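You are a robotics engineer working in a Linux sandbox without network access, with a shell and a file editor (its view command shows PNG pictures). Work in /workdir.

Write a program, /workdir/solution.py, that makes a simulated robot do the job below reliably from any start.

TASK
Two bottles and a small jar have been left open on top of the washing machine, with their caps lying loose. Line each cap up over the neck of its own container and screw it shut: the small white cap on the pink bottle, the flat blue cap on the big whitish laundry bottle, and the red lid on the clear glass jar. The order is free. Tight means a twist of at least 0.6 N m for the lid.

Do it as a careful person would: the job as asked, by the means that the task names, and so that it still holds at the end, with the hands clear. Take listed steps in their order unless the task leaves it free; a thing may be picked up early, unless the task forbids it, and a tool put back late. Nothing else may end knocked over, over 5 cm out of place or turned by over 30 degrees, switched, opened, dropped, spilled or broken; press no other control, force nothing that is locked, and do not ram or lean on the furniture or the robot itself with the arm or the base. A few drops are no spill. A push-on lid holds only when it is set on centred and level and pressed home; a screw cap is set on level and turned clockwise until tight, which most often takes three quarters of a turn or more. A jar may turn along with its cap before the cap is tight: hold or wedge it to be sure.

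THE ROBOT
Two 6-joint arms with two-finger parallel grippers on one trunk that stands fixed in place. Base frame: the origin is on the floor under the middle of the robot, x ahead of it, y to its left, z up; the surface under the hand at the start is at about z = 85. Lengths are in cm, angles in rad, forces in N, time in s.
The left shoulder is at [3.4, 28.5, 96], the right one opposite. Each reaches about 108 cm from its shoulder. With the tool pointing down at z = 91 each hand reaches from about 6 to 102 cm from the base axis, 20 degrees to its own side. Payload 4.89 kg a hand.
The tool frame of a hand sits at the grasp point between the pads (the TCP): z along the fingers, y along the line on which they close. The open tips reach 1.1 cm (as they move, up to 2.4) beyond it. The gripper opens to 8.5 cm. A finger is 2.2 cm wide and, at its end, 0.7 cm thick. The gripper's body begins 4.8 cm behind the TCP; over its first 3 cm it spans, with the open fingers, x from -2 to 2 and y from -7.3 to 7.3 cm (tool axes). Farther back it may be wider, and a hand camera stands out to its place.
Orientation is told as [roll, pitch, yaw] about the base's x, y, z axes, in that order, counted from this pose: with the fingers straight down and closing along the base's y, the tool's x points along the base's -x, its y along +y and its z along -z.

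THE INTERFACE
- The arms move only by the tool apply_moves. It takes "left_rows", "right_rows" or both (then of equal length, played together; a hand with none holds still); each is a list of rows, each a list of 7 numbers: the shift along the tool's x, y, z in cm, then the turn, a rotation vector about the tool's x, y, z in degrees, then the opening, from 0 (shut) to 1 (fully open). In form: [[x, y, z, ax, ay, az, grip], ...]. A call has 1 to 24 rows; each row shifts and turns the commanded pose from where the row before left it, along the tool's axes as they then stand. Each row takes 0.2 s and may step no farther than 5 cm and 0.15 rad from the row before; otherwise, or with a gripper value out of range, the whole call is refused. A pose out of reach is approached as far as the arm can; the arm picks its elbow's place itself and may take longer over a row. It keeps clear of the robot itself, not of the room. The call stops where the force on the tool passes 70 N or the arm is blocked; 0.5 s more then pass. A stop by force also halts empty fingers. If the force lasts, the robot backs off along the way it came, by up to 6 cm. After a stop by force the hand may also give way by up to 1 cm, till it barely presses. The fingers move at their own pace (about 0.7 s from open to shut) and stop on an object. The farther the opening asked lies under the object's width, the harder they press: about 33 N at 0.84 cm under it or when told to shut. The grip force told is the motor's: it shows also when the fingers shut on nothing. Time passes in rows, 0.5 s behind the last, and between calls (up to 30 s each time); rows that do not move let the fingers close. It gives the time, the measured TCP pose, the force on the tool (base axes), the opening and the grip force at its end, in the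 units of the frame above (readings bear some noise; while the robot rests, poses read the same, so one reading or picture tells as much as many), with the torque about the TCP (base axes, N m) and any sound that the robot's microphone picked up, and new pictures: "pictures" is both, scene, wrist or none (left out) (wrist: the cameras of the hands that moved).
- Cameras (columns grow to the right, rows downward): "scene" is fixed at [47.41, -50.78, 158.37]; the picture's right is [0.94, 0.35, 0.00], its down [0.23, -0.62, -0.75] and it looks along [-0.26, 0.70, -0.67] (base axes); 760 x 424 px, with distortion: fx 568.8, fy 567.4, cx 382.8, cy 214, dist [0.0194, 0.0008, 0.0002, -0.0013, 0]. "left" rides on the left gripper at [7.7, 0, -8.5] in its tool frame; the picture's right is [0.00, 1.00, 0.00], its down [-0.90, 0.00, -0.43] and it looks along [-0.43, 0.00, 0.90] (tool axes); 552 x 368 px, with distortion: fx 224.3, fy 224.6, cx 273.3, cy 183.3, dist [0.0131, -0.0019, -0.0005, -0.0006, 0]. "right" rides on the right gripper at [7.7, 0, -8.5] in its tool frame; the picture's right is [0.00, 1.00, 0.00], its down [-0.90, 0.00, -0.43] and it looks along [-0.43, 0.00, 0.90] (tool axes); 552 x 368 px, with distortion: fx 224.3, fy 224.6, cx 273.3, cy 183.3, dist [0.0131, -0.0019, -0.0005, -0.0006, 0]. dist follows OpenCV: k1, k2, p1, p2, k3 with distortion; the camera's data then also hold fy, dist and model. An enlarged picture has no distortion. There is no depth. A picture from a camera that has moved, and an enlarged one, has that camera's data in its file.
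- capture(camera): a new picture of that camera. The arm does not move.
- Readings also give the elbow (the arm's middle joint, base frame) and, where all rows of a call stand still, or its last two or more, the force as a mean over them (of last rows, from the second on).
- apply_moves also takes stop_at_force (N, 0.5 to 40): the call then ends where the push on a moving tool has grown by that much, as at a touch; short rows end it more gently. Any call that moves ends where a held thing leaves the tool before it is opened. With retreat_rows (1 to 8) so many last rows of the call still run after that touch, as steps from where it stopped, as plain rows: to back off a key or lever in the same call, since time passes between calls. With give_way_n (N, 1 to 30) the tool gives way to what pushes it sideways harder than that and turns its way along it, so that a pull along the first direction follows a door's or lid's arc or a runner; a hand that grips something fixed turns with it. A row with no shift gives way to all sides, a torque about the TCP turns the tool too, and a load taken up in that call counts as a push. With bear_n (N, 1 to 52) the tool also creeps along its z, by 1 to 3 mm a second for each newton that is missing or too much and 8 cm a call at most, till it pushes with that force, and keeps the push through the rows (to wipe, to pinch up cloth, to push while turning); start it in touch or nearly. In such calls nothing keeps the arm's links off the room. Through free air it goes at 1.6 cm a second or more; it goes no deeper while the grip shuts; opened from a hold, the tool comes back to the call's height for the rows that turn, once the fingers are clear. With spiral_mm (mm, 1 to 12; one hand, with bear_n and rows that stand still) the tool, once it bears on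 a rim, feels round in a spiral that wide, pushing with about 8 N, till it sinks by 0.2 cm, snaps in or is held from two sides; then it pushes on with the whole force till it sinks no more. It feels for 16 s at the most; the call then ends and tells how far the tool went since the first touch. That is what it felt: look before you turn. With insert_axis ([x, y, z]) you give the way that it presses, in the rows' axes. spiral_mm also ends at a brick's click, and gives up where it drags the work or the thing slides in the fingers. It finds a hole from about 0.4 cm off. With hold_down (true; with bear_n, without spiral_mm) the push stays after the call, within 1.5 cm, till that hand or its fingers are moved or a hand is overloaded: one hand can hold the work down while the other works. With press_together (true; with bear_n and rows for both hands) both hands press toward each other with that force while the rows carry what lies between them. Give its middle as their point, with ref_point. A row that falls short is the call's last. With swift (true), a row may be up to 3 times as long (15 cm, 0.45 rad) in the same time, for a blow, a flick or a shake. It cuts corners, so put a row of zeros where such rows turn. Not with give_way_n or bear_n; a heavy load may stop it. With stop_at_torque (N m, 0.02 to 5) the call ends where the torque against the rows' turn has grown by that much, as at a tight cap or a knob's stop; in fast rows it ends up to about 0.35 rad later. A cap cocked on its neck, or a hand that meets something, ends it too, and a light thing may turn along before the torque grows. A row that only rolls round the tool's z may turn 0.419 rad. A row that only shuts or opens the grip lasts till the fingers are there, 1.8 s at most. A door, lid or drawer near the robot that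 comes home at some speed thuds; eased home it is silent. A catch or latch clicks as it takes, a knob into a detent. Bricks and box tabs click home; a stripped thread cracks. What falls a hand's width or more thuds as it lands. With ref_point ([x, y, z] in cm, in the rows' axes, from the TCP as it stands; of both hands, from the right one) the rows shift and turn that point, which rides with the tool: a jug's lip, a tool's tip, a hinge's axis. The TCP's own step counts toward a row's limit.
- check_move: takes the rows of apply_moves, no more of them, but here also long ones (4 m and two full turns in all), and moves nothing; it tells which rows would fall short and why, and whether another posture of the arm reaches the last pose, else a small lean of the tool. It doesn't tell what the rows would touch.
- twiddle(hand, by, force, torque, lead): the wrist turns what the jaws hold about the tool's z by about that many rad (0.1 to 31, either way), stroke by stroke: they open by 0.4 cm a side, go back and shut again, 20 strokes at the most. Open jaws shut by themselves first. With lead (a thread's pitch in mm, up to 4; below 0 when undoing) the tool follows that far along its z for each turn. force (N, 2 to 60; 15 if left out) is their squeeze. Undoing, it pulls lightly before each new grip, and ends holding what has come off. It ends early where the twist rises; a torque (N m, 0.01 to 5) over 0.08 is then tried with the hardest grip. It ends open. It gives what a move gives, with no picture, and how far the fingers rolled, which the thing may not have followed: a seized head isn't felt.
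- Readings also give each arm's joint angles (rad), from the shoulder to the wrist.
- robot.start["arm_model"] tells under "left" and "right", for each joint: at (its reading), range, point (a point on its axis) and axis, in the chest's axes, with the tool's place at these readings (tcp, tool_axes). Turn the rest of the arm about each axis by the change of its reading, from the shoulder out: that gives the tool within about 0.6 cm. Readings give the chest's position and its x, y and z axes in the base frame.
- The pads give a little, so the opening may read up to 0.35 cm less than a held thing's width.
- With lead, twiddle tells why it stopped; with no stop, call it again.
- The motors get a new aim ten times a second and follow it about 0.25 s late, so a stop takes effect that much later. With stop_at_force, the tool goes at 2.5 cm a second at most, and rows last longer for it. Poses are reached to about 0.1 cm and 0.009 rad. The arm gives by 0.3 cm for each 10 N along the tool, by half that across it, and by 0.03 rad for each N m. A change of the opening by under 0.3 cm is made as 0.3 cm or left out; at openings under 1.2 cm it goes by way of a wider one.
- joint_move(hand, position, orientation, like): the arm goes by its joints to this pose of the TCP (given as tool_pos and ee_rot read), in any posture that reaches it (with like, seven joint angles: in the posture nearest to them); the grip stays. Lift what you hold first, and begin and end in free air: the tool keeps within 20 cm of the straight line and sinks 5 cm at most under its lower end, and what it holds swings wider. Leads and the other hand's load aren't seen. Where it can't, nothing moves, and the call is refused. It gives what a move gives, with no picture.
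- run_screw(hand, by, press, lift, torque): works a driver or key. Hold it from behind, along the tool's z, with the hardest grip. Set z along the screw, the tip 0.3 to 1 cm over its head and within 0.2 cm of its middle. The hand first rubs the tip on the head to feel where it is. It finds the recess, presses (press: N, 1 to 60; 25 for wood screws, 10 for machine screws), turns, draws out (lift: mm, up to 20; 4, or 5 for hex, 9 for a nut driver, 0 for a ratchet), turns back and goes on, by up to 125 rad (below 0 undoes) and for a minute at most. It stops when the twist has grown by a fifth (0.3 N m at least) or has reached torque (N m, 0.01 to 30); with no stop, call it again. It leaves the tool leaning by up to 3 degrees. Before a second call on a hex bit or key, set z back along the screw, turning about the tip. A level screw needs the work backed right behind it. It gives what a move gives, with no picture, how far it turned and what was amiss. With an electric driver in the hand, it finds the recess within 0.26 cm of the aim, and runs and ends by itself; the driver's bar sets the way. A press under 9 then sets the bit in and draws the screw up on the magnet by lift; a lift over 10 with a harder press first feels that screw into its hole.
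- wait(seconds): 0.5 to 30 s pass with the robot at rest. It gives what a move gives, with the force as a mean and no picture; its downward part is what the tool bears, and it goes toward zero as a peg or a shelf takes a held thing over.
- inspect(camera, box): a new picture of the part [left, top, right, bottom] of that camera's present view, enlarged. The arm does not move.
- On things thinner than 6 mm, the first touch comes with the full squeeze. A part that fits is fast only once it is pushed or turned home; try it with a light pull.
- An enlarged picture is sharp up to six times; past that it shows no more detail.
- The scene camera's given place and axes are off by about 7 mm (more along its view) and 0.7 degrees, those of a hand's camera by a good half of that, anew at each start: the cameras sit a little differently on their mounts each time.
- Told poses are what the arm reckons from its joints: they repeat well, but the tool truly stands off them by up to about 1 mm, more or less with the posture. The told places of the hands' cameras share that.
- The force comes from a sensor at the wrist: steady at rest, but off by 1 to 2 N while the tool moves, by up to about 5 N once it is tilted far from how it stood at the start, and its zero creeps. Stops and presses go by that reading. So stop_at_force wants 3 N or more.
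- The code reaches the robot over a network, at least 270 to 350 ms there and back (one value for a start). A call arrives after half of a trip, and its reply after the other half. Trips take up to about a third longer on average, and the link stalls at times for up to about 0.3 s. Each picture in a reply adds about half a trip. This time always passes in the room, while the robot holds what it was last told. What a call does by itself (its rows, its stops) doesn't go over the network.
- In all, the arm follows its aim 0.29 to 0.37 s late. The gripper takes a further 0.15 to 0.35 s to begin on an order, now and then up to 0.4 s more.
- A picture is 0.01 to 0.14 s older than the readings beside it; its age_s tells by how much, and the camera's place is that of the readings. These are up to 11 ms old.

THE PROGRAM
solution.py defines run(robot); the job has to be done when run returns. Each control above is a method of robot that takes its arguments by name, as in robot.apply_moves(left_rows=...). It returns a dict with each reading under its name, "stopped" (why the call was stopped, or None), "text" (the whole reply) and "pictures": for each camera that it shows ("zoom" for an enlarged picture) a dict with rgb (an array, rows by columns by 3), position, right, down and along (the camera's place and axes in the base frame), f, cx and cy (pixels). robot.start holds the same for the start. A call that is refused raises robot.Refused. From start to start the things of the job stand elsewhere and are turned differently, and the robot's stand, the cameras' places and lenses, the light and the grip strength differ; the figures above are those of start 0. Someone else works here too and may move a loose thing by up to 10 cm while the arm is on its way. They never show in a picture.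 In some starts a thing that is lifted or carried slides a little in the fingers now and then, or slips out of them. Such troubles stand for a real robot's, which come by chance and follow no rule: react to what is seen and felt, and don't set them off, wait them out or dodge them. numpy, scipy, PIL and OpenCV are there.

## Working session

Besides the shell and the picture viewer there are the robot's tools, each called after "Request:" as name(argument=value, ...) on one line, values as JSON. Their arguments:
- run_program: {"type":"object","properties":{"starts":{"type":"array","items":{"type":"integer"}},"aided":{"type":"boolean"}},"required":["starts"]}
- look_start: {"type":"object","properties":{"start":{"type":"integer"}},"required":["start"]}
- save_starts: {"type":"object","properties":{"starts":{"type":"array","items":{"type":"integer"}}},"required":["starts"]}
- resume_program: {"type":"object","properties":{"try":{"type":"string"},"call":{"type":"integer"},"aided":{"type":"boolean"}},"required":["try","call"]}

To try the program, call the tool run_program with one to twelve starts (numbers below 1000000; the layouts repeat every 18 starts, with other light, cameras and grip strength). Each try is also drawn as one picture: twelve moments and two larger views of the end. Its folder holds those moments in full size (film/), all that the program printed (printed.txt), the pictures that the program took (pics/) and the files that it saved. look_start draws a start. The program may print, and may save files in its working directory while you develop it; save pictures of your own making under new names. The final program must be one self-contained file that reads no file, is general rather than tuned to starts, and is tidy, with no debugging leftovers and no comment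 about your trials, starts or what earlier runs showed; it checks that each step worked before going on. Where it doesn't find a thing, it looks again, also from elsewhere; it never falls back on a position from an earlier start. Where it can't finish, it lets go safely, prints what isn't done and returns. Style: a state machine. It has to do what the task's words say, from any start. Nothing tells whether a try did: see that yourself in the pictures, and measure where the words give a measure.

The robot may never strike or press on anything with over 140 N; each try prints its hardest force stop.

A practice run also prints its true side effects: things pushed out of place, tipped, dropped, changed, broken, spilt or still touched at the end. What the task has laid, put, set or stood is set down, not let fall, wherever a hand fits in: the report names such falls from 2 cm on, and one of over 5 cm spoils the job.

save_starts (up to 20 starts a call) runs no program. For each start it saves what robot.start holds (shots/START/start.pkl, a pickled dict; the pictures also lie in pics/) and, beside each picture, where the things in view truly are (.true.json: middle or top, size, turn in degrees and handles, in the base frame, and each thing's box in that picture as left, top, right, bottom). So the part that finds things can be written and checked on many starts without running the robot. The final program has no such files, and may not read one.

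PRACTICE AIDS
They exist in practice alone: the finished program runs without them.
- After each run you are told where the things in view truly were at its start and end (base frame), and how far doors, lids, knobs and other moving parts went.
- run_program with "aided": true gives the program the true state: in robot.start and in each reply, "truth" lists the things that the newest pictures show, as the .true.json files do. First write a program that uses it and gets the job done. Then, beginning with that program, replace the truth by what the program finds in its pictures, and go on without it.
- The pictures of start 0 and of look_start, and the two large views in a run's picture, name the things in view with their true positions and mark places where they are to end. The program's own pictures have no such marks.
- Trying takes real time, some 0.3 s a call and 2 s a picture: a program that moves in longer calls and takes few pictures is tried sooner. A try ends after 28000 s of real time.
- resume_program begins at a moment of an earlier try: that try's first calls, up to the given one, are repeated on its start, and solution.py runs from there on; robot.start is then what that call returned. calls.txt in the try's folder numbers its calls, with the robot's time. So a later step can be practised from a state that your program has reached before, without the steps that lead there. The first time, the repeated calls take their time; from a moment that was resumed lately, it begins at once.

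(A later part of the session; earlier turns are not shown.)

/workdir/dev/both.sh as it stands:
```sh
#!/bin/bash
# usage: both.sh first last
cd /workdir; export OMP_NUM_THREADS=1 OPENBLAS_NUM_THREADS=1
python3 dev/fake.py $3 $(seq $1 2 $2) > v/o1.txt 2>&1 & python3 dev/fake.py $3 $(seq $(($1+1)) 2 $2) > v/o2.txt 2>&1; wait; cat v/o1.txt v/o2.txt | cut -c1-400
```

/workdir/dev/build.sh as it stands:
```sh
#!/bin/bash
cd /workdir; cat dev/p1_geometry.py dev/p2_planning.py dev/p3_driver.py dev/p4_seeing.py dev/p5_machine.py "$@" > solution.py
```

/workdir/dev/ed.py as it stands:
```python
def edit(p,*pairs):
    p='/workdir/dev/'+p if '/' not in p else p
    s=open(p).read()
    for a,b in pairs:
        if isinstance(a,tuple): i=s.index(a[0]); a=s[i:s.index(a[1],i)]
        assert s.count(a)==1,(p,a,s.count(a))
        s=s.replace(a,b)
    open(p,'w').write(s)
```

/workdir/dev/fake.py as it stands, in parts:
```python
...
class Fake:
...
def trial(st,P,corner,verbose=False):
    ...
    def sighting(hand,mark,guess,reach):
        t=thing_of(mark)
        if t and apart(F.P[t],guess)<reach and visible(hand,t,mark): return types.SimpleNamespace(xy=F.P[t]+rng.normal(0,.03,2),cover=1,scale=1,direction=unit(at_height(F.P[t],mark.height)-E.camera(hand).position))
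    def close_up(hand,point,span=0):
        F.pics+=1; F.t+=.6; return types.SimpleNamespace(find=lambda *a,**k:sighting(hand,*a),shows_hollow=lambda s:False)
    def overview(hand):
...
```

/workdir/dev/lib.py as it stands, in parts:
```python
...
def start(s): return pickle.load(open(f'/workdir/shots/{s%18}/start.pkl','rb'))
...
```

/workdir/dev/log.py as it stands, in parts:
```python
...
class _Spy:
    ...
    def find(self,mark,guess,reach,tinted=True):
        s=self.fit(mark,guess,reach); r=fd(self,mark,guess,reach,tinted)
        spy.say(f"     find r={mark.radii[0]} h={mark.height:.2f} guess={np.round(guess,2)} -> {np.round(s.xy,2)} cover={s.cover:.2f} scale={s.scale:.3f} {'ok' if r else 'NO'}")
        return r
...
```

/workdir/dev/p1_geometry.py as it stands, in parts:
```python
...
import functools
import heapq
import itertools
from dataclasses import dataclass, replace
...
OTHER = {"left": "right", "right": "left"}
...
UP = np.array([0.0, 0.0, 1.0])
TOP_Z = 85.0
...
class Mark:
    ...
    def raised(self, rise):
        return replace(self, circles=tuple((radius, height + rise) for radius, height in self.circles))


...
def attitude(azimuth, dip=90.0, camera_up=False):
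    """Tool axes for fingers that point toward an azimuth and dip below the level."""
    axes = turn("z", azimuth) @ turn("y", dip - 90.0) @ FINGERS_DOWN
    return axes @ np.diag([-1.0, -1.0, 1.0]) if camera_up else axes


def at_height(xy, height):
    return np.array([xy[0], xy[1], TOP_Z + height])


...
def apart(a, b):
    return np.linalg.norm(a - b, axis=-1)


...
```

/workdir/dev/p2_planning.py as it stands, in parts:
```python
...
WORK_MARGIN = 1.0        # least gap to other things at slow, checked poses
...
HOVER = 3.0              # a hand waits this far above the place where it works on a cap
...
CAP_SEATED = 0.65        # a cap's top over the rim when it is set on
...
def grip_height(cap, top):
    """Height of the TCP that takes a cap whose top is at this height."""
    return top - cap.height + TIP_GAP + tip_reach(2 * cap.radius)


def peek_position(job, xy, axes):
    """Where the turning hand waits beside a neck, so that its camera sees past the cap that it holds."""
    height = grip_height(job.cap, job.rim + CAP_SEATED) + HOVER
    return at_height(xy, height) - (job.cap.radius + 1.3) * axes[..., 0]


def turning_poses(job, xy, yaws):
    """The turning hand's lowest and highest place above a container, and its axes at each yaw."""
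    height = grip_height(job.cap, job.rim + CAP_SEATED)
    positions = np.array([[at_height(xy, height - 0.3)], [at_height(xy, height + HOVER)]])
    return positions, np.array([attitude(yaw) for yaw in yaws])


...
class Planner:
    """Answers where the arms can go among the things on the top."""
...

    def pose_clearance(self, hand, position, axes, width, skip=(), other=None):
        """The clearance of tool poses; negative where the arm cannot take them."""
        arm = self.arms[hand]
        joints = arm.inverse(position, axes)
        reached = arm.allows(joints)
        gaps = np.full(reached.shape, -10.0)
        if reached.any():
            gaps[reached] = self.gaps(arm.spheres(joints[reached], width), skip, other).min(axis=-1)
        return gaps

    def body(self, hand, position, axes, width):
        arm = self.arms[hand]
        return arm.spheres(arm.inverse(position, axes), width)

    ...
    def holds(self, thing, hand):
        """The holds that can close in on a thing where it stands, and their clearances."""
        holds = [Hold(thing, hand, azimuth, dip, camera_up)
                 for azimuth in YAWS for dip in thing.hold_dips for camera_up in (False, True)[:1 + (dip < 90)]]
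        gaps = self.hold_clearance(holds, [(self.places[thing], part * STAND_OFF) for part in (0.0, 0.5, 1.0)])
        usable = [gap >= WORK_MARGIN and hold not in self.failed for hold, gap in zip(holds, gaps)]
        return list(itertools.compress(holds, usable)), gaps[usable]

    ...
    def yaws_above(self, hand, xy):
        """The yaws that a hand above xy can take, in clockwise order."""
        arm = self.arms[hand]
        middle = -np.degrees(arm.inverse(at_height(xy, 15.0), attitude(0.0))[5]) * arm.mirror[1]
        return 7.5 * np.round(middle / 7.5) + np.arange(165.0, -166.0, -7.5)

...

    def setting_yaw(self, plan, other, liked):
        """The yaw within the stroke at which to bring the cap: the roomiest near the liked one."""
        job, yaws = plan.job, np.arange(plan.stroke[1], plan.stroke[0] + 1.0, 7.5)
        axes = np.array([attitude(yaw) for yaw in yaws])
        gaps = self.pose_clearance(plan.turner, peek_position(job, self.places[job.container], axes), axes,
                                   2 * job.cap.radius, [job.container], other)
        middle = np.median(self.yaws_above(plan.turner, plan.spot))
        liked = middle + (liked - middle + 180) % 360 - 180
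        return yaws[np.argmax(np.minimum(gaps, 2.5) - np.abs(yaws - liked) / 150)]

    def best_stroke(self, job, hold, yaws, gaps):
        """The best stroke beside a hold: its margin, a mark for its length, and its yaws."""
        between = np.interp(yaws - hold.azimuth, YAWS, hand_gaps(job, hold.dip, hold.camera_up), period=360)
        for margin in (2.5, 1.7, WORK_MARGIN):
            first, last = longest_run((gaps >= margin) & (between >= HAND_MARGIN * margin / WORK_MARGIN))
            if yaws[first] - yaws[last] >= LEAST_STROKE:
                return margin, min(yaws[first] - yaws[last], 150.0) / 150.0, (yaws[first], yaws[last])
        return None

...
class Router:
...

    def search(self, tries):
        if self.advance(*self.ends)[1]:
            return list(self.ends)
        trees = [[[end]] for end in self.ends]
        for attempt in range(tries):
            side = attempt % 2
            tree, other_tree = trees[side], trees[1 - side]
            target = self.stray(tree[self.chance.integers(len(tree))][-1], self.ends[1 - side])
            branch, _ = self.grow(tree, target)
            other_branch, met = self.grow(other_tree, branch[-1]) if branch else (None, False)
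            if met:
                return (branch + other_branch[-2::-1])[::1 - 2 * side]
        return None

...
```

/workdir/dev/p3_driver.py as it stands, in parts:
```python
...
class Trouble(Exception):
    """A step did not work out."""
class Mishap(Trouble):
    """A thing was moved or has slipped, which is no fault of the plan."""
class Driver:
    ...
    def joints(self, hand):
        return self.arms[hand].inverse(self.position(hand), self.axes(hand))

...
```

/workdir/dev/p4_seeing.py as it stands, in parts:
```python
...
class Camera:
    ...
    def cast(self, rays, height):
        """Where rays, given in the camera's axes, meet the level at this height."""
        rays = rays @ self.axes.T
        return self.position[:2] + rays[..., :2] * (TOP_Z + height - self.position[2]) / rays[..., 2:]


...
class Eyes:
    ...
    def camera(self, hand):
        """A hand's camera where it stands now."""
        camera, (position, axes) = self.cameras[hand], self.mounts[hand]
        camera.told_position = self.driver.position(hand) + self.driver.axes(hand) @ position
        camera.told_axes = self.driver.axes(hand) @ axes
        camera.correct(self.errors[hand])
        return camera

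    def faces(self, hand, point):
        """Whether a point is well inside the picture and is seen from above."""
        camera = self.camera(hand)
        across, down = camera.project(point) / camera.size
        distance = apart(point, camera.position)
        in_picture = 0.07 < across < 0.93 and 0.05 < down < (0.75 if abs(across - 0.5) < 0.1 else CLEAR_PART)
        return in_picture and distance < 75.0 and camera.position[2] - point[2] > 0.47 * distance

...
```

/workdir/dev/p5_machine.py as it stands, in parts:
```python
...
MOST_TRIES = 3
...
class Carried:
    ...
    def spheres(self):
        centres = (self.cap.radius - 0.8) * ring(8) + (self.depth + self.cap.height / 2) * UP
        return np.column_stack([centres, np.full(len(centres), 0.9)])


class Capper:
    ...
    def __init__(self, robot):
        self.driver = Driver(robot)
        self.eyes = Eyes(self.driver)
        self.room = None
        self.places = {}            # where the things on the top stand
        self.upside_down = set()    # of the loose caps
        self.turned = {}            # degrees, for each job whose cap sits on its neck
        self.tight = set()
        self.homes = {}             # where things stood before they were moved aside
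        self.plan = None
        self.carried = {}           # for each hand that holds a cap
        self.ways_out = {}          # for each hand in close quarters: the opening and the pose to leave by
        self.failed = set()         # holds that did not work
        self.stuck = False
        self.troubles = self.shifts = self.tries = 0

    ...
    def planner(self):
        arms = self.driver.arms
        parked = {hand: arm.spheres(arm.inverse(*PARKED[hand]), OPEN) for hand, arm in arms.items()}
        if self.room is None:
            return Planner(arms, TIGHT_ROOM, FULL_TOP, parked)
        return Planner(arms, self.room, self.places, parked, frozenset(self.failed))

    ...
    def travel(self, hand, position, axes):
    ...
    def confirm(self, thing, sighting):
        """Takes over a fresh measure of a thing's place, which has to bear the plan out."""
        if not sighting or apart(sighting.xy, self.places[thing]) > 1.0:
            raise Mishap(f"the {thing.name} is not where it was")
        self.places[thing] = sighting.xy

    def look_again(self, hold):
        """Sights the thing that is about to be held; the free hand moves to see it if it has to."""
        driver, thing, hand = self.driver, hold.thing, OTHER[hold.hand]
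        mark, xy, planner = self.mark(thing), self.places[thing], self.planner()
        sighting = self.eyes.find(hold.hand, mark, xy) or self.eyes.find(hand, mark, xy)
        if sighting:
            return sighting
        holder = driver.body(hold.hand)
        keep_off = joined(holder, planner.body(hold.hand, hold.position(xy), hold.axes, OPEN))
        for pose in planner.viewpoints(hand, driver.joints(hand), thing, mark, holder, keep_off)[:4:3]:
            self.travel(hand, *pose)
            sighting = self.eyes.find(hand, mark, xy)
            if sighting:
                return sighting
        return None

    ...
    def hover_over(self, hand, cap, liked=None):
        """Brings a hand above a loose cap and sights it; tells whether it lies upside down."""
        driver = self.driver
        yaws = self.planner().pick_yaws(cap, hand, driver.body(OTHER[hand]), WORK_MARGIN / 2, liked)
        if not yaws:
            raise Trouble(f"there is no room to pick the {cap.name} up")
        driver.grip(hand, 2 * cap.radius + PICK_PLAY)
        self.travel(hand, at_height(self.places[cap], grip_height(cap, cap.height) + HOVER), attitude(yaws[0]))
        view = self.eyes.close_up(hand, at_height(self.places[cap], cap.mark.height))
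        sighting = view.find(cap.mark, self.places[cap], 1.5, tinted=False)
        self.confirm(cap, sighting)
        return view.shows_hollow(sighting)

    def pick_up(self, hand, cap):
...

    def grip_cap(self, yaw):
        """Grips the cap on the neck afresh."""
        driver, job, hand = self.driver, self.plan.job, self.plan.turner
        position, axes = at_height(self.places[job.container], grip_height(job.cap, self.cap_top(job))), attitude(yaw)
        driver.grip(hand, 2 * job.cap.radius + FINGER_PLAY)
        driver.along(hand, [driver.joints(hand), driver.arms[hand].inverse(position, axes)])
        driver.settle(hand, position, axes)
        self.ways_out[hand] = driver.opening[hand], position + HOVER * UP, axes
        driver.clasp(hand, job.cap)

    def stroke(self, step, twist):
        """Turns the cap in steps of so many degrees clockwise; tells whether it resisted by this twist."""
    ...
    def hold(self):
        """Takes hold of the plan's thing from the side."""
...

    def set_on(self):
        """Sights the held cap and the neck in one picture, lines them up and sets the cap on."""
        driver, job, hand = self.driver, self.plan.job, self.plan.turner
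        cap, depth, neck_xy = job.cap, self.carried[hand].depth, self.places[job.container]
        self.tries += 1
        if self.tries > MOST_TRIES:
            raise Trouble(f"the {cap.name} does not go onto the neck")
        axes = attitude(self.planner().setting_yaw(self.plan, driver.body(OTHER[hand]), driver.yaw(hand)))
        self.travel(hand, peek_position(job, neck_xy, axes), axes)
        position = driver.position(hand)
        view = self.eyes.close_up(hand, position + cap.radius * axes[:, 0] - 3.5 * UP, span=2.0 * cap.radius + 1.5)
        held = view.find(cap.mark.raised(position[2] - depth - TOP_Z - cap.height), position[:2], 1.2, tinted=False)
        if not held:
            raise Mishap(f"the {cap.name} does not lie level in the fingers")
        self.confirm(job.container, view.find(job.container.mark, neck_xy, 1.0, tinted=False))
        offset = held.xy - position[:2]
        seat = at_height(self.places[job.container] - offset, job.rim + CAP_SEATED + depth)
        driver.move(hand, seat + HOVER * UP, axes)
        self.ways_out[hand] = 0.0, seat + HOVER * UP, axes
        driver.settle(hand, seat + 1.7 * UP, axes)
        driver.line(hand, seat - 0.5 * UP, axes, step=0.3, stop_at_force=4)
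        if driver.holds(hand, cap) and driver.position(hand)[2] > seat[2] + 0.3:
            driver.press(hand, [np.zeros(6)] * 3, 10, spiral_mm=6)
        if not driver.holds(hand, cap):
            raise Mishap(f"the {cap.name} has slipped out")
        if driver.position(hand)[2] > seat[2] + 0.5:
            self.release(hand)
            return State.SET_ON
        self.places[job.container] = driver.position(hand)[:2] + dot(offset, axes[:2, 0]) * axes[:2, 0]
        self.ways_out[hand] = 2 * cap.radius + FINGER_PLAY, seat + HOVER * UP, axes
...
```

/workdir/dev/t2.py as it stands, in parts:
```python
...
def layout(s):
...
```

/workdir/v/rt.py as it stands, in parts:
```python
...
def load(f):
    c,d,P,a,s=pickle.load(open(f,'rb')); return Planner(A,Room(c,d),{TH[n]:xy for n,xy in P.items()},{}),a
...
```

```bash
cd /workdir; ls runs | tail -30; python3 dev/stat.py SET_ON runs/016_start{0,1,2,3} | cut -c1-220; for s in 0 2; do awk '/^SET_ON/{p=1} /^RUN_DOWN/{p=0} p' runs/016_start$s/log.txt | cut -c1-210 | grep -v "truth \(pink\|laun\|jar\)" | tail -32; echo; done
```

```text
005_start5
006_start5
007_start5
008_start5
009_start10
009_start15
009_start3
009_start4
010_start10
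010_start12
010_start15
010_start17
010_start2
010_start8
011_start1
011_start4
011_start5
012_start1
013_start1
014_start1
015_start0
015_start1
015_start2
015_start3
015_start4
015_start5
016_start0
016_start1
016_start2
016_start3
runs/016_start0 
 SET_O #90r202 blue e(-0.09,+0.28) c0.82 s1.036 | #90r202 laun e(-0.15,+0.11) c0.89 s1.007 | SPIRAL touch: [0.01, 0.32, -0.96]'] 
 SET_O #151l151 white e(-0.13,-0.12) c0.73 s1.013 | #151l151 pink e(-0.11,-0.15) c0.92 s1.008 | SPIRAL touch: [0.0, -0.13, -0.94]'] 
 SET_O #235r242 red e(-0.15,+0.36) c0.79 s1.024 | #235r242 jar e(-0.22,+0.03) c1.00 s0.997 | SPIRAL touch: [-0.1, 0.25, -0.65]']
runs/016_start1 
 SET_O #79l194 blue e(-0.05,+0.18) c0.88 s1.007 | #79l194 laun e(-0.04,+0.38) c0.72 s0.982 | 
 SET_O #144r160 white e(-0.07,+0.05) c0.91 s0.990 | #144r160 pink e(+0.06,+0.11) c0.97 s1.029 | SPIRAL touch: [0.01, -0.21, -0.94]'] 
 SET_O #284r242 red e(-0.15,+0.14) c0.84 s0.999 | #284r242 jar e(-0.07,+0.24) c0.96 s1.002 |
runs/016_start2 
 SET_O #86l192 blue e(+0.00,-0.04) c0.87 s1.008 | #86l192 laun e(-0.03,-0.08) c0.89 s1.009 | SPIRAL touch: [0.08, 0.05, -0.92]'] 
 SET_O !! Trouble('the right hand did not get to its place (it fell short)') 
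 SET_O #224l150 white e(-0.03,-0.20) c0.68 s1.022 | #224l150 pink e(+0.01,-0.12) c0.99 s0.969 | 
 SET_O #333r234 red e(-0.11,-0.12) c0.83 s1.001 | #333r234 jar e(-0.04,-0.09) c1.00 s1.001 |
runs/016_start3 
 SET_O #83l211 blue e(+0.18,-0.08) c0.72 s1.017 | #83l211 laun e(+0.28,-0.09) c0.75 s1.008 | 
 SET_O #150r151 white e(-0.03,-0.19) c0.71 s1.019 | #150r151 pink e(+0.04,-0.11) c1.00 s0.971 | 
 SET_O #281r229 red e(+0.04,-0.07) c0.89 s1.015 | #281r229 jar e(-0.06,-0.04) c1.00 s1.002 |
SET_ON
  #149 t=257.7 l n=11  p=[46.0, 21.09, 108.77] yaw=53 F=[-0.6, -0.8, 0.7] T=[0.11, -0.11, 0.01] w=3.13
     truth white [46.3, 21.3, 107.0] yaw -30.0 tilt 7
  #150 t=259.4 l n=3  p=[51.46, 22.35, 104.48] yaw=60 F=[-0.3, 0.1, 0.1] T=[-0.03, -0.07, 0.01] w=3.13
     truth white [51.5, 22.5, 102.7] yaw -23.0 tilt 0
  #151 inspect {'camera': 'left', 'box': [192, 116, 343, 266]}
     find r=1.55 h=18.45 guess=[51.46 22.35] -> [51.37 22.38] cover=0.73 scale=1.013 ok
     find r=1.21 h=14.80 guess=[49.98 19.84] -> [49.89 19.75] cover=0.92 scale=1.008 ok
  #152 t=261.5 l n=2  p=[50.03, 19.65, 104.51] yaw=60 F=[0.4, 0.0, -0.4] T=[0.0, 0.07, 0.0] w=3.13
     truth white [50.1, 19.8, 102.7] yaw -22.0 tilt 0
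  #153 t=262.9 l n=2  p=[49.97, 19.77, 103.14] yaw=60 F=[0.1, -0.2, 0.9] T=[0.02, 0.01, 0.01] w=3.13
     truth white [50.0, 19.9, 101.4] yaw -22.0 tilt 0
  #154 t=264.8 l n=8 {'stop_at_force': 4} p=[49.96, 19.74, 102.38] yaw=60 F=[1.0, 0.0, 1.4] T=[0.01, 0.09, 0.01] w=3.13 STOP stopped in row 5 (left hand): the force on the tool changed by as much
     truth white [50.0, 19.9, 100.6] yaw -22.0 tilt 0
  #155 t=270.3 l n=3 {'bear_n': 10, 'spiral_mm': 6} p=[49.95, 19.6, 101.44] yaw=60 F=[0.5, 0.1, 0.6] T=[-0.01, 0.02, 0.01] w=3.13 STOP stopped in row 3 (left hand): it sank and bears again, or is held from ['th
     truth white [50.0, 19.8, 99.7] yaw -22.0 tilt 1
SET_ON
  #233 t=431.3 r n=6  p=[35.99, 4.17, 97.4] yaw=97 F=[-1.2, -1.3, -0.8] T=[0.19, -0.18, 0.0] w=5.39
     truth red [36.0, 4.1, 95.7] yaw -90.0 tilt 2
  #234 t=432.9 r n=3  p=[36.82, 12.33, 95.64] yaw=98 F=[-1.2, -1.6, -0.5] T=[0.23, -0.18, 0.02] w=5.36
     truth red [36.8, 12.3, 94.2] yaw -86.0 tilt 1
  #235 inspect {'camera': 'right', 'box': [156, 53, 398, 294]}
     find r=2.67 h=9.59 guess=[36.82 12.33] -> [36.65 12.66] cover=0.79 scale=1.024 ok
     find r=2.71 h=4.65 guess=[37.31  8.39] -> [37.18  8.53] cover=1.00 scale=0.997 ok
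  #236 t=435.3 r n=3  p=[37.31, 8.24, 95.7] yaw=98 F=[-1.1, -0.7, -1.5] T=[0.11, -0.15, 0.02] w=5.36
     truth red [37.3, 8.2, 94.3] yaw -86.0 tilt 1
  #237 t=436.7 r n=2  p=[37.36, 8.2, 94.39] yaw=98 F=[-0.4, -1.2, -1.0] T=[0.17, -0.07, 0.03] w=5.36
     truth red [37.4, 8.2, 93.0] yaw -86.0 tilt 0
  #238 t=439.1 r n=8 {'stop_at_force': 4} p=[37.41, 8.19, 93.07] yaw=98 F=[-1.1, -1.0, -0.2] T=[0.14, -0.19, 0.03] w=5.36 STOP stopped in row 8 (right hand): the force on the tool changed by as muc
     truth red [37.4, 8.2, 91.7] yaw -86.0 tilt 0
  #239 t=445.6 r n=3 {'bear_n': 10, 'spiral_mm': 6} p=[37.31, 8.44, 92.4] yaw=98 F=[-1.1, -1.7, 1.2] T=[0.07, -0.09, 0.02] w=5.36 STOP stopped in row 3 (right hand): it sank and bears again, or is held fro ['th
     truth red [37.3, 8.4, 91.0] yaw -86.0 tilt 0

SET_ON
  #222 t=378.7 l n=9  p=[46.16, 25.91, 109.27] yaw=21 F=[-0.1, 0.2, -0.2] T=[-0.04, -0.04, 0.01] w=3.12
     truth white [46.2, 25.8, 107.4] yaw 119.0 tilt 4
  #223 t=380.6 l n=4  p=[50.43, 29.49, 104.44] yaw=45 F=[0.1, 0.2, 0.0] T=[-0.02, 0.0, 0.04] w=3.12
     truth white [50.5, 29.6, 102.6] yaw 143.0 tilt 0
  #224 inspect {'camera': 'left', 'box': [198, 108, 348, 259]}
     find r=1.55 h=18.35 guess=[50.43 29.49] -> [50.47 29.4 ] cover=0.68 scale=1.022 ok
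     find r=1.21 h=14.80 guess=[48.39 27.43] -> [48.31 27.28] cover=0.99 scale=0.969 ok
  #225 t=382.6 l n=2  p=[48.34, 27.4, 104.49] yaw=45 F=[0.1, 0.6, 0.3] T=[-0.07, 0.01, 0.01] w=3.12
     truth white [48.4, 27.5, 102.6] yaw 142.0 tilt 1
  #226 t=384.1 l n=2  p=[48.21, 27.34, 103.22] yaw=45 F=[-0.1, 0.3, 0.0] T=[-0.04, -0.02, 0.05] w=3.12
     truth white [48.3, 27.4, 101.4] yaw 143.0 tilt 0
  #227 t=386.7 l n=8 {'stop_at_force': 4} p=[48.25, 27.35, 101.5] yaw=45 F=[-0.2, 0.2, 0.5] T=[-0.15, -0.02, 0.03] w=3.12 STOP stopped in row 8 (left hand): the force on the tool changed by as much
     truth white [48.3, 27.4, 99.7] yaw 142.0 tilt 0
SET_ON
  #329 t=581.9 r n=9  p=[32.55, 9.12, 100.81] yaw=1 F=[0.7, 0.6, -0.5] T=[-0.08, 0.09, 0.01] w=5.43
     truth red [32.6, 9.1, 99.2] yaw -88.0 tilt 1
  #330 t=583.3 r n=2  p=[34.84, 13.44, 98.36] yaw=0 F=[0.1, 0.1, 0.2] T=[-0.01, 0.0, 0.01] w=5.43
     truth red [34.9, 13.4, 96.7] yaw -89.0 tilt 1
  #331 t=584.6 r n=1  p=[36.09, 15.01, 96.98] yaw=-0 F=[0.9, 0.2, 0.1] T=[-0.03, 0.12, -0.01] w=5.43
     truth red [36.1, 15.0, 95.3] yaw -90.0 tilt 1
  #332 t=585.9 r n=1  p=[37.89, 14.99, 95.63] yaw=0 F=[0.6, 0.4, 0.0] T=[-0.06, 0.08, 0.0] w=5.43
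     truth red [38.0, 15.0, 94.0] yaw -90.0 tilt 1
  #333 inspect {'camera': 'right', 'box': [155, 58, 389, 292]}
     find r=2.67 h=9.64 guess=[37.89 14.99] -> [37.89 14.88] cover=0.83 scale=1.001 ok
     find r=2.71 h=4.65 guess=[33.86 14.95] -> [33.86 14.91] cover=1.00 scale=1.001 ok
  #334 t=588.2 r n=3  p=[33.87, 14.98, 95.67] yaw=0 F=[1.2, 0.2, 0.2] T=[-0.01, 0.16, 0.0] w=5.43
     truth red [34.0, 15.0, 94.0] yaw -90.0 tilt 1
  #335 t=589.7 r n=2  p=[33.83, 15.02, 94.36] yaw=0 F=[0.6, 0.1, 0.3] T=[0.0, 0.07, 0.02] w=5.43
     truth red [33.9, 15.0, 92.7] yaw -90.0 tilt 1
  #336 t=592.3 r n=8 {'stop_at_force': 4} p=[33.85, 14.98, 92.66] yaw=-0 F=[0.1, 0.5, 1.9] T=[-0.19, -0.02, 0.03] w=5.43 STOP stopped in row 8 (right hand): the force on the tool changed by as muc
     truth red [33.9, 15.0, 91.0] yaw -90.0 tilt 0
```

```bash
cd /workdir; cat dev/x3.py | head -50; cat dev/stat.py; ls runs/011_start1 runs/014*; tail -5 runs/011_start1/calls.txt; cat dev/lib.py
```

```text
def run(robot):
    d=Driver(robot); T=things(robot.start)
    pl=Planner(d.arms,Room(np.array([24.,-20.])),{})
    out=[]
    def travel(h,p,R):
        r=pl.route(h,d.joints(h),d.arms[h].inverse(np.array(p,float),R),d.width(h),(),d.body(OTHER[h]))
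        if r is None: raise Trouble('no route')
        d.along(h,r)
    def shot(h,tag):
        r=robot.capture(camera=h); pic=r['pictures'][h]; Tn=things(r); T.update(Tn)
        out.append(dict(tag=tag,hand=h,pic=pic,p=d.position(h),R=d.axes(h)))
        q=robot.inspect(camera=h,box=[106,0,446,226])['pictures']['zoom']
        out.append(dict(tag=tag+' wide',hand=h,pic=q,p=d.position(h),R=d.axes(h)))
        for n in Tn:
            if n=='towel': continue
            P=np.array(Tn[n]['centre'])+[0,0,Tn[n]['size'][2]/2-0.8]-pic['position']; z=P@pic['along']
            u=pic['cx']+pic['f']*(P@pic['right'])/z; v=pic['cy']+pic['f']*(P@pic['down'])/z
            b=max(31,pic['f']*4.5/z)
            if 30<u<520 and 20<v<300:
                q=robot.inspect(camera=h,box=[int(max(0,u-b)),int(max(0,v-b)),int(min(552,u+b)),int(min(368,v+b))])['pictures']['zoom']
                out.append(dict(tag=tag+' zoom '+n,name=n,hand=h,pic=q,p=d.position(h),R=d.axes(h)))
    PARK={'left':([36,42,122],0),'right':([36,-24,122],0)}
    travel('right',PARK['right'][0],attitude(PARK['right'][1]))
    for h,sg in (('left',1),('right',-1)):
        for k,(p,yaw) in enumerate((([44,10+6*sg,124],-75*sg),([42,10,120],0),([44,10-6*sg,116],75*sg))):
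            travel(h,p,attitude(yaw)); shot(h,f's{k}')
        if h=='left': travel(h,PARK[h][0],attitude(PARK[h][1]))
    pickle.dump(dict(shots=out,truth=T,start={k:v for k,v in robot.start.items() if k!='truth'}),open('survey.pkl','wb'))
"""stat.py dirs... : per state, finds against truth; set-on results; final torques"""
import sys,re,numpy as np
NAME={1.21:'pink',1.81:'laun',2.71:'jar',1.55:'white',2.15:'blue',2.67:'red',2.9:'cup'}
want=sys.argv[1].split(',')
for d in sys.argv[2:]:
    T={}; st=''; cam=''; out=[]
    for l in open(d+'/log.txt'):
        if re.match(r'^[A-Z_]+$',l.strip()) and l[0]!=' ':
            st=l.strip()
            if st in want: out.append('\n '+st[:5])
        m=re.match(r"\s+truth (\w+) \[(.*?)\]",l)
        if m: T[m[1]]=np.array(eval(m[2]))
        m=re.match(r"\s+#(\d+) inspect \{'camera': '(\w)\w+', 'box': \[(\d+), \d+, (\d+)",l)
        if m: cam=f"#{m[1]}{m[2]}{int(m[4])-int(m[3])}"
        m=re.match(r"\s+find r=([\d.]+) h=([\d.]+) guess=.*-> \[(.*?)\] cover=([\d.]+) scale=([\d.]+) (\w+)",l)
        if m and st in want:
            n=NAME[float(m[1])]; xy=np.array(m[3].split(),float); e=xy-T[n][:2] if n in T else [np.nan]*2
            out.append(f"{cam} {n} e({e[0]:+.2f},{e[1]:+.2f}) c{m[4]} s{m[5]}{'' if m[6]=='ok' else ' NO'} |")
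        if st in want and 'spiral' in l: out.append('SPIRAL '+l[l.find('touch'):].strip())
        if st in want and '!!' in l: out.append(l.strip())
    print(d,*out)
runs/011_start1:
calls.txt
film
film.png
log.txt
pics
printed.txt
solution.py

runs/014_start1:
calls.txt
chk.pkl
film
film.png
pics
printed.txt
solution.py
697 1135.2 s apply_moves
698 1136.4 s apply_moves
699 1137.6 s apply_moves
700 1138.8 s apply_moves
701 1140.0 s apply_moves
import pickle,sys,json,time,glob,types
exec(''.join(open(f'/workdir/dev/{n}.py').read() for n in ('p1_geometry','p2_planning','p3_driver','p4_seeing','p5_machine')))
np.set_printoptions(precision=2,suppress=True,linewidth=200)
def start(s): return pickle.load(open(f'/workdir/shots/{s%18}/start.pkl','rb'))
import re
from PIL import Image
def run_pics(d):
    calls=[(int(m[1]),m[2]) for l in open(d+'/log.txt') for m in [re.match(r"  #(\d+) (?:inspect|capture) \{'camera': '(\w+)",l)] if m]
    files=sorted((f for f in glob.glob(d+'/pics/*.png') if '/000_' not in f),key=lambda f:int(f.split('/')[-1].split('_')[0]))
    return {c:(h,f) for (c,h),f in zip(calls,files)}
def load_pic(f):
    p=json.load(open(f[:-4]+'.json')); p['rgb']=np.array(Image.open(f).convert('RGB')); return p
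```

```bash
cd /workdir; cat > v/e1.py <<'EOF'
exec(open('dev/ed.py').read())
edit('p2_planning.py',
(('def peek_position','def turning_poses'),''),
('''    def pose_clearance(self, hand, position, axes, width, skip=(), other=None):''',
 '''    def pose_clearance(self, hand, position, axes, width, skip=(), other=None, load=()):'''),
('self.gaps(arm.spheres(joints[reached], width), skip, other)','self.gaps(arm.spheres(joints[reached], width, load), skip, other)'),
(('    def setting_yaw','    def best_stroke'),'''    def peek_pose(self, plan, load, other, liked):
        """A pose beside a neck, or well above it, from which the turning hand sees it past the cap that it holds."""
        job, yaws = plan.job, np.arange(plan.stroke[1], plan.stroke[0] + 1.0, 7.5)
        axes, radius = np.array([attitude(yaw) for yaw in yaws]), job.cap.radius
        above = at_height(self.places[job.container], grip_height(job.cap, job.rim + CAP_SEATED) + HOVER)
        offsets = np.linspace(-(radius + 1.3) * axes[..., 0], (3.6 * radius - 0.7) * UP, 4)
        gaps = self.pose_clearance(plan.turner, above + np.array([offsets / 2, offsets]), axes, 2 * radius,
                                   [job.container], other, load).min(axis=0)
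        middle = np.median(self.yaws_above(plan.turner, plan.spot))
        liked = middle + (liked - middle + 180) % 360 - 180
        marks = np.minimum(gaps, 2.5) - np.abs(yaws - liked) / 150 - 0.08 * offsets[..., 2]
        rise, yaw = np.unravel_index(np.where(gaps >= WORK_MARGIN / 2, marks, -np.inf).argmax(), gaps.shape)
        return (above + offsets[rise, yaw], axes[yaw]) if gaps[rise, yaw] >= WORK_MARGIN / 2 else None

'''),
('''    def search(self, tries):
''','''    def search(self, tries):
        if self.end_gaps[1].min() < -0.2:
            return None
'''),
)
edit('p5_machine.py',
('''        self.turned = {} ''','''        self.scales = {}            # how large each cap looked as it lay on the top
        self.turned = {} '''),
(('''        sighting = self.eyes.find(hold.hand, mark, xy) or''','''        holder = driver.body(hold.hand)'''),
'''        nearest = hold.hand if self.eyes.faces(hold.hand, at_height(xy, mark.height)) else hand
        sighting = self.eyes.find(nearest, mark, xy)
        if sighting and sighting.cover > 0.72 and apart(sighting.xy, xy) < 0.4:
            return sighting
'''),
('''        self.confirm(cap, sighting)
''','''        self.confirm(cap, sighting)
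        self.scales[cap] = sighting.scale
'''),
(('''    def set_on(self):''','''        seat = at_height('''),'''    def set_on(self):
        """Sights the held cap and the neck in one picture, lines them up and sets the cap on."""
        driver, job, hand = self.driver, self.plan.job, self.plan.turner
        cap, carried = job.cap, self.carried[hand]
        self.tries += 1
        pose = self.planner().peek_pose(self.plan, [carried.spheres()], driver.body(OTHER[hand]), driver.yaw(hand))
        if self.tries > MOST_TRIES or not pose:
            raise Trouble(f"the {cap.name} does not go onto the neck")
        self.travel(hand, *pose)
        position, axes = driver.position(hand), pose[1]
        view = self.eyes.close_up(hand, position + cap.radius * axes[:, 0] - 3.5 * UP, span=2.0 * cap.radius + 1.5)
        offset, depth = self.lie_in_fingers(hand, view)
        self.confirm(job.container, view.find(job.container.mark, self.places[job.container], 1.0, tinted=False))
'''),
('driver.position(hand)[2] > seat[2] + 0.3:','driver.position(hand)[2] > seat[2] + 0.2:'),
('''    def grip_cap(self, yaw):''','''    def lie_in_fingers(self, hand, view):
        """A held cap's level offset from the TCP and its depth; its size tells if it has slid along the fingers."""
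        position, carried = self.driver.position(hand), self.carried[hand]
        mark = carried.cap.mark.raised(position[2] - carried.depth - TOP_Z - carried.cap.height)
        sighting = view.find(mark, position[:2], 1.2, tinted=False)
        if not sighting:
            raise Mishap(f"the {carried.cap.name} does not lie level in the fingers")
        growth = 1 - self.scales.get(carried.cap, 1.0) / sighting.scale
        rise = (growth - np.clip(growth, -0.01, 0.01)) * (view.position[2] - TOP_Z - mark.height)
        return view.cast(sighting.ray, mark.height + rise) - position[:2], carried.depth - rise

    def grip_cap(self, yaw):'''),
)
edit('p1_geometry.py',('import heapq\n',''))
edit('fake.py',
("return types.SimpleNamespace(xy=F.P[t]+rng.normal(0,.03,2),cover=1,","return types.SimpleNamespace(xy=F.P[t]+rng.normal(0,.03,2),ray=F.P[t].copy(),cover=1,"),
("shows_hollow=lambda s:False)","shows_hollow=lambda s:False,position=E.camera(hand).position,cast=lambda ray,h:ray)"))
EOF
python3 v/e1.py; sed -n '/def set_on/,/return State.RUN_DOWN/p' dev/p5_machine.py; rm -f v/routes/*; time dev/both.sh 0 17
```

```text
    def set_on(self):
        """Sights the held cap and the neck in one picture, lines them up and sets the cap on."""
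        driver, job, hand = self.driver, self.plan.job, self.plan.turner
        cap, carried = job.cap, self.carried[hand]
        self.tries += 1
        pose = self.planner().peek_pose(self.plan, [carried.spheres()], driver.body(OTHER[hand]), driver.yaw(hand))
        if self.tries > MOST_TRIES or not pose:
            raise Trouble(f"the {cap.name} does not go onto the neck")
        self.travel(hand, *pose)
        position, axes = driver.position(hand), pose[1]
        view = self.eyes.close_up(hand, position + cap.radius * axes[:, 0] - 3.5 * UP, span=2.0 * cap.radius + 1.5)
        offset, depth = self.lie_in_fingers(hand, view)
        self.confirm(job.container, view.find(job.container.mark, self.places[job.container], 1.0, tinted=False))
        seat = at_height(self.places[job.container] - offset, job.rim + CAP_SEATED + depth)
        driver.move(hand, seat + HOVER * UP, axes)
        self.ways_out[hand] = 0.0, seat + HOVER * UP, axes
        driver.settle(hand, seat + 1.7 * UP, axes)
        driver.line(hand, seat - 0.5 * UP, axes, step=0.3, stop_at_force=4)
        if driver.holds(hand, cap) and driver.position(hand)[2] > seat[2] + 0.2:
            driver.press(hand, [np.zeros(6)] * 3, 10, spiral_mm=6)
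        if not driver.holds(hand, cap):
            raise Mishap(f"the {cap.name} has slipped out")
        if driver.position(hand)[2] > seat[2] + 0.5:
            self.release(hand)
            return State.SET_ON
        self.places[job.container] = driver.position(hand)[:2] + dot(offset, axes[:2, 0]) * axes[:2, 0]
        self.ways_out[hand] = 2 * cap.radius + FINGER_PLAY, seat + HOVER * UP, axes
        del self.carried[hand]
        self.turned[job] = 0.0
        return State.RUN_DOWN
0 3 t=421 calls=170 pics=84 worst=(1.2, 'tighten') off=0.1 cpu=23 cal5365445 n=5
2 3 t=557 calls=224 pics=111 worst=(1.08, 'tighten') off=0.1 cpu=20 cal5346555 n=8
4 3 t=483 calls=203 pics=88 worst=(-0.3, 'survey') off=0.1 cpu=17 cal4356543 n=5
6 3 t=405 calls=175 pics=71 worst=(1.21, 'run_down') off=0.0 cpu=13 cal5365433 n=3
set_on: the red lid does not go onto the neck
set_on: the red lid does not go onto the neck
set_on: the red lid does not go onto the neck
set_on: the red lid does not go onto the neck
set_on: the red lid does not go onto the neck
Not done: the red lid is not screwed tight on the jar.
Not done: the jar is not back in its place.
Not done: the pink bottle is not back in its place.
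Not done: the laundry bottle is not back in its place.
8 2 t=674 calls=272 pics=126 worst=(1.65, 'run_down') off=18.0 cpu=36 cal4545535 | CAP laun r az-8 d20 [-3.  0.] s330 | CAP pink l az-30 d30 [-13.2   4.8] s330 | shift pink r az-52 d40 [-16.9   6.2] | shift laun l az-38 d30 [-6.6  2.4] | shift jar r az-82 d65u [ -9.  -15.6] | CAP jar r az60 d24u  s60 | CAP jar r az75 d24u  s60 | CAP jar r az90 d24u  s60 | CAP jar r az105 d24u  s60 | CAP jar r az12
10 3 t=455 calls=190 pics=87 worst=(1.2, 'run_down') off=0.1 cpu=11 cal4355534 n=5
12 3 t=346 calls=139 pics=67 worst=(1.16, 'tighten') off=0.0 cpu=15 cal5334546 n=3
14 3 t=464 calls=189 pics=88 worst=(1.14, 'run_down') off=0.1 cpu=13 cal4344654 n=5
16 3 t=446 calls=179 pics=83 worst=(1.21, 'tighten') off=0.0 cpu=11 cal4355546 n=5
1 3 t=437 calls=177 pics=86 worst=(1.19, 'tighten') off=0.0 cpu=15 cal4354546 n=5
3 3 t=528 calls=214 pics=96 worst=(-1.11, 'survey') off=0.1 cpu=21 cal5345535 n=7
5 3 t=403 calls=162 pics=71 worst=(1.1, 'tighten') off=0.1 cpu=9 cal3365545 n=3
hold: there is no free way for the left hand
7 3 t=528 calls=215 pics=105 worst=(1.18, 'tighten') off=0.1 cpu=44 cal5345535 n=8
9 3 t=396 calls=166 pics=79 worst=(1.19, 'tighten') off=0.0 cpu=17 cal4345436 n=4
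set_on: the red lid does not go onto the neck
set_on: the red lid does not go onto the neck
set_on: the red lid does not go onto the neck
11 3 t=578 calls=243 pics=111 worst=(1.18, 'recover') off=0.1 cpu=31 cal3355436 n=8
set_on: the red lid does not go onto the neck
set_on: the red lid does not go onto the neck
13 3 t=549 calls=231 pics=100 worst=(1.17, 'tighten') off=0.1 cpu=30 cal3465436 n=7
15 3 t=383 calls=155 pics=68 worst=(1.15, 'tighten') off=0.0 cpu=14 cal4355546 n=3
17 3 t=401 calls=171 pics=69 worst=(1.16, 'tighten') off=0.0 cpu=11 cal4355436 n=3
real	3m12.789s
user	5m32.415s
sys	0m15.810s
```

```bash
cd /workdir; tail -40 runs/014_start1/solution.py; cat runs/014_start1/printed.txt | head -30; grep -n "left the tool" runs/011_start1/log.txt | cut -c1-300; cat runs/011_start1/printed.txt | head
```

```text
def run(robot):
    Capper(robot).run()

def run(robot):
    import pickle
    C=Capper(robot); d=C.driver; rng=np.random.default_rng(0); out=[]
    C.room=Room(np.array([26,-18.])); C.places={PINK_BOTTLE:np.array([64,22.5]),LAUNDRY_BOTTLE:np.array([49.1,-5.4]),JAR:np.array([63.2,9.5]),DOSING_CUP:np.array([70,-8.]),BLUE_CAP:np.array([38,20.9]),WHITE_CAP:np.array([38,5.9]),RED_LID:np.array([37,-7.1])}
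    def check(hand,j1):
        arm=d.arms[hand]; J=np.linspace(d.joints(hand),j1,25)[1:]; P,Rs=arm.forward(J); pos,ax,rows=d.position(hand),d.axes(hand),[]
        for a,bb in zip(P,Rs):
            rows.append([*map(float,ax.T@(a-pos)),*map(float,Rotation.from_matrix(ax.T@bb).as_rotvec(degrees=True)),1.0]); pos,ax=a,bb
        try: out.append((hand,J,d.joints(OTHER[hand]),robot.check_move(**{hand+'_rows':rows})['text']))
        except robot.Refused as e: print(e)
    def home(h): C.travel(h,np.array([42,30,122.])*d.arms[h].mirror,attitude(0))
    home('left'); home('right'); C.travel('right',np.array([36,-55,110.]),attitude(0))
    arm=d.arms['left']; n=0
    while n<500:
        p=rng.uniform([25,-20,86],[65,40,128]); R=attitude(rng.uniform(-180,180),rng.uniform(10,90),rng.random()<.5); j1=arm.inverse(p,R)
        if np.any(j1<arm.low) or np.any(j1>arm.high): continue
        c,r=arm.spheres(j1,8.5)
        if (c[:,2]-r).min()<84: continue
        across,elbow,fore,*_=arm._chain(j1)
        near=gap_between((c[33:],r[33:]),(c[9:19],r[9:19]))<4 or gap_between((c[19:],r[19:]),(c[:6],r[:6]))<6 or (np.hypot(c[:,0]+11,c[:,1])-r).min()<8 or abs(j1[4]-1.57)>0.9
        if near or n%10==0: n+=1; check('left',j1)
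    home('right')
    for k in range(10):
        h=HANDS[k%2]; o=OTHER[h]
        while True:
            p=rng.uniform([38,-12,90],[60,30,100]); R=attitude(rng.uniform(-180,180),rng.uniform(10,35),rng.random()<.4)
            if C.planner().pose_clearance(h,p[None],R[None],8.5,other=d.body(o))[0]<4: continue
            try: C.travel(h,p,R); break
            except Trouble as e: print(e)
        n=0; arm=d.arms[o]; other=d.body(h)
        for _ in range(4000):
            j1=arm.inverse(rng.uniform([28,-18,87],[60,32,115]),attitude(rng.uniform(-180,180)))
            if arm.allows(j1) and -4<gap_between(arm.spheres(j1,8.5),other)<2:
                check(o,j1); n+=1
                if n==35: break
        home(h)
    pickle.dump(out,open('chk.pkl','wb'))
the right hand did not get to its place (it fell short)
the right hand did not get to its place (it fell short)
370:  #216 t=352.3 r n=24  p=[38.5, 12.74, 100.39] yaw=167 F=[-0.1, 0.4, 0.0] T=[-0.03, -0.03, 0.0] w=0.76 STOP stopped in row 18 (right hand): the held thing left the tool; the comm ['heard: thud']
371:  !! Trouble('the right hand did not get to its place (stopped in row 18 (right hand): the held thing left the tool; the commanded pose is now the measured one)')
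t=67 #65 cap laund r az-8 dip20 [49.1 -5.2]->[49.1 -5.2] [128, -202] cpu=1
set_on: the blue cap does not lie level in the fingers
t=157 #116 cap laund r az-8 dip20 [49.2 -5.1]->[49.2 -5.1] [128, -202] cpu=2
set_on: the blue cap does not lie level in the fingers
The blue cap is not to be seen.
t=290 #190 cap pink  l az15 dip20 [63.9 22.7]->[47.  28.9] [218, -112] cpu=1
set_on: the right hand did not get to its place (stopped in row 18 (right hand): the held thing left the tool; the commanded pose is now the measured one)
recover: the left hand did not get to its place (stopped in row 10 (left hand): the arm was blocked; the commanded pose is now the measured one)
recover: the left hand did not get to its place (stopped in row 4 (left hand): the arm was blocked; the commanded pose is now the measured one)
The blue cap is not to be seen.
```

```bash
cd /workdir; cat > v/d1.py <<'EOF'
import sys
args=sys.argv[1:]; sys.argv=sys.argv[:1]
exec(open('dev/fake.py').read().split("if __name__=='__main__':")[0])
_pp=Planner.peek_pose
def pp(self,plan,load,other,liked):
    r=_pp(self,plan,load,other,liked)
    if r is None:
        job, yaws = plan.job, np.arange(plan.stroke[1], plan.stroke[0] + 1.0, 7.5)
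        axes, radius = np.array([attitude(yaw) for yaw in yaws]), job.cap.radius
        above = at_height(self.places[job.container], grip_height(job.cap, job.rim + CAP_SEATED) + HOVER)
        offsets = np.linspace(-(radius + 1.3) * axes[..., 0], (3.6 * radius - 0.7) * UP, 4)
        print(plan.hold.hand,plan.hold.azimuth,plan.hold.dip,yaws)
        for k in (0,.5,1):
            print(k,self.pose_clearance(plan.turner, above + k*offsets, axes, 2 * radius,[job.container], other, load))
        print('noload',self.pose_clearance(plan.turner, above + offsets, axes, 2 * radius,[job.container], other))
        print('noother',self.pose_clearance(plan.turner, above + offsets, axes, 2 * radius,[job.container], None,load))
        raise SystemExit
    return r
Planner.peek_pose=pp
for s in map(int,args):
    st=pickle.load(open(f'shots/{s%18}/start.pkl','rb')); P,c=layout(s)
    try: print(s,trial(st,P,c,True))
    except SystemExit: pass
EOF
OMP_NUM_THREADS=1 python3 v/d1.py 11 13
```

```text
left -112.5 24 [37.5 45.  52.5 60.  67.5 75.  82.5 90.  97.5]
0 [[1.6 1.9 1.9 1.9 1.9 1.9 1.9 1.9 1.6]
 [1.6 1.9 1.9 1.9 1.9 1.9 1.9 1.9 1.6]
 [1.6 1.9 1.9 1.9 1.9 1.9 1.9 1.9 1.6]
 [1.6 1.9 1.9 1.9 1.9 1.9 1.9 1.9 1.6]]
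0.5 [[-0.3  0.   0.5  1.   1.5  1.   0.5  0.  -0.3]
 [ 0.   0.1  0.2  0.3  0.4  0.5  0.6  0.7  0.3]
 [-0.7 -0.7 -0.6 -0.6 -0.5 -0.4 -0.4 -0.3 -0.2]
 [-0.9 -0.9 -0.9 -0.9 -0.9 -0.9 -0.9 -0.9 -0.9]]
1 [[-1.3 -1.2 -0.9 -0.2  0.5 -0.2 -0.9 -1.2 -1.3]
 [-1.8 -1.7 -1.5 -1.3 -1.1 -0.8 -0.6 -0.3 -0.5]
 [-2.5 -2.4 -2.3 -2.2 -2.1 -1.9 -1.8 -1.6 -1.4]
 [-1.9 -1.9 -1.9 -1.9 -1.9 -1.9 -1.9 -1.9 -1.9]]
noload [[-1.3 -1.2 -0.9 -0.2  0.5 -0.2 -0.9 -1.2 -1.3]
 [-1.8 -1.7 -1.5 -1.3 -1.1 -0.8 -0.6 -0.3 -0.5]
 [-2.5 -2.4 -2.3 -2.2 -2.1 -1.9 -1.8 -1.6 -1.4]
 [-1.9 -1.9 -1.9 -1.9 -1.9 -1.9 -1.9 -1.9 -1.9]]
noother [[ 0.9  0.9  1.   1.   1.2  1.4  1.6  1.9  2.2]
 [-1.8 -1.7 -1.5 -1.3 -1.1 -0.8 -0.6 -0.3  0. ]
 [-2.5 -2.4 -2.3 -2.2 -2.1 -1.9 -1.8 -1.6 -1.4]
 [-1.9 -1.9 -1.9 -1.9 -1.9 -1.9 -1.9 -1.9 -1.9]]
left -112.5 24 [37.5 45.  52.5 60.  67.5 75.  82.5 90.  97.5]
0 [[1.6 2.  2.1 2.1 2.1 2.1 2.1 2.  1.6]
 [1.6 2.  2.1 2.1 2.1 2.1 2.1 2.  1.6]
 [1.6 2.  2.1 2.1 2.1 2.1 2.1 2.  1.6]
 [1.6 2.  2.1 2.1 2.1 2.1 2.1 2.  1.6]]
0.5 [[-0.3  0.   0.5  1.   1.5  1.   0.5  0.  -0.3]
 [ 0.3  0.4  0.4  0.5  0.6  0.8  0.9  0.8  0.3]
 [-0.4 -0.3 -0.3 -0.2 -0.1 -0.1  0.   0.1  0.2]
 [-0.4 -0.4 -0.4 -0.4 -0.4 -0.4 -0.4 -0.4 -0.4]]
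1 [[-1.3 -1.2 -0.9 -0.2  0.5 -0.2 -0.9 -1.2 -1.3]
 [-1.5 -1.4 -1.2 -1.  -0.8 -0.5 -0.2 -0.  -0.5]
 [-2.2 -2.1 -2.  -1.8 -1.7 -1.5 -1.4 -1.2 -1. ]
 [-1.4 -1.4 -1.4 -1.4 -1.4 -1.4 -1.4 -1.4 -1.4]]
noload [[-1.3 -1.2 -0.9 -0.2  0.5 -0.2 -0.9 -1.2 -1.3]
 [-1.5 -1.4 -1.2 -1.  -0.8 -0.5 -0.2 -0.  -0.5]
 [-2.2 -2.1 -2.  -1.8 -1.7 -1.5 -1.4 -1.2 -1. ]
 [-1.4 -1.4 -1.4 -1.4 -1.4 -1.4 -1.4 -1.4 -1.4]]
noother [[ 0.9  1.   1.   1.2  1.3  1.6  1.8  2.1  2.5]
 [-1.5 -1.4 -1.2 -1.  -0.8 -0.5 -0.2  0.1  0.4]
 [-2.2 -2.1 -2.  -1.8 -1.7 -1.5 -1.4 -1.2 -1. ]
 [-1.4 -1.4 -1.4 -1.4 -1.4 -1.4 -1.4 -1.4 -1.4]]
```

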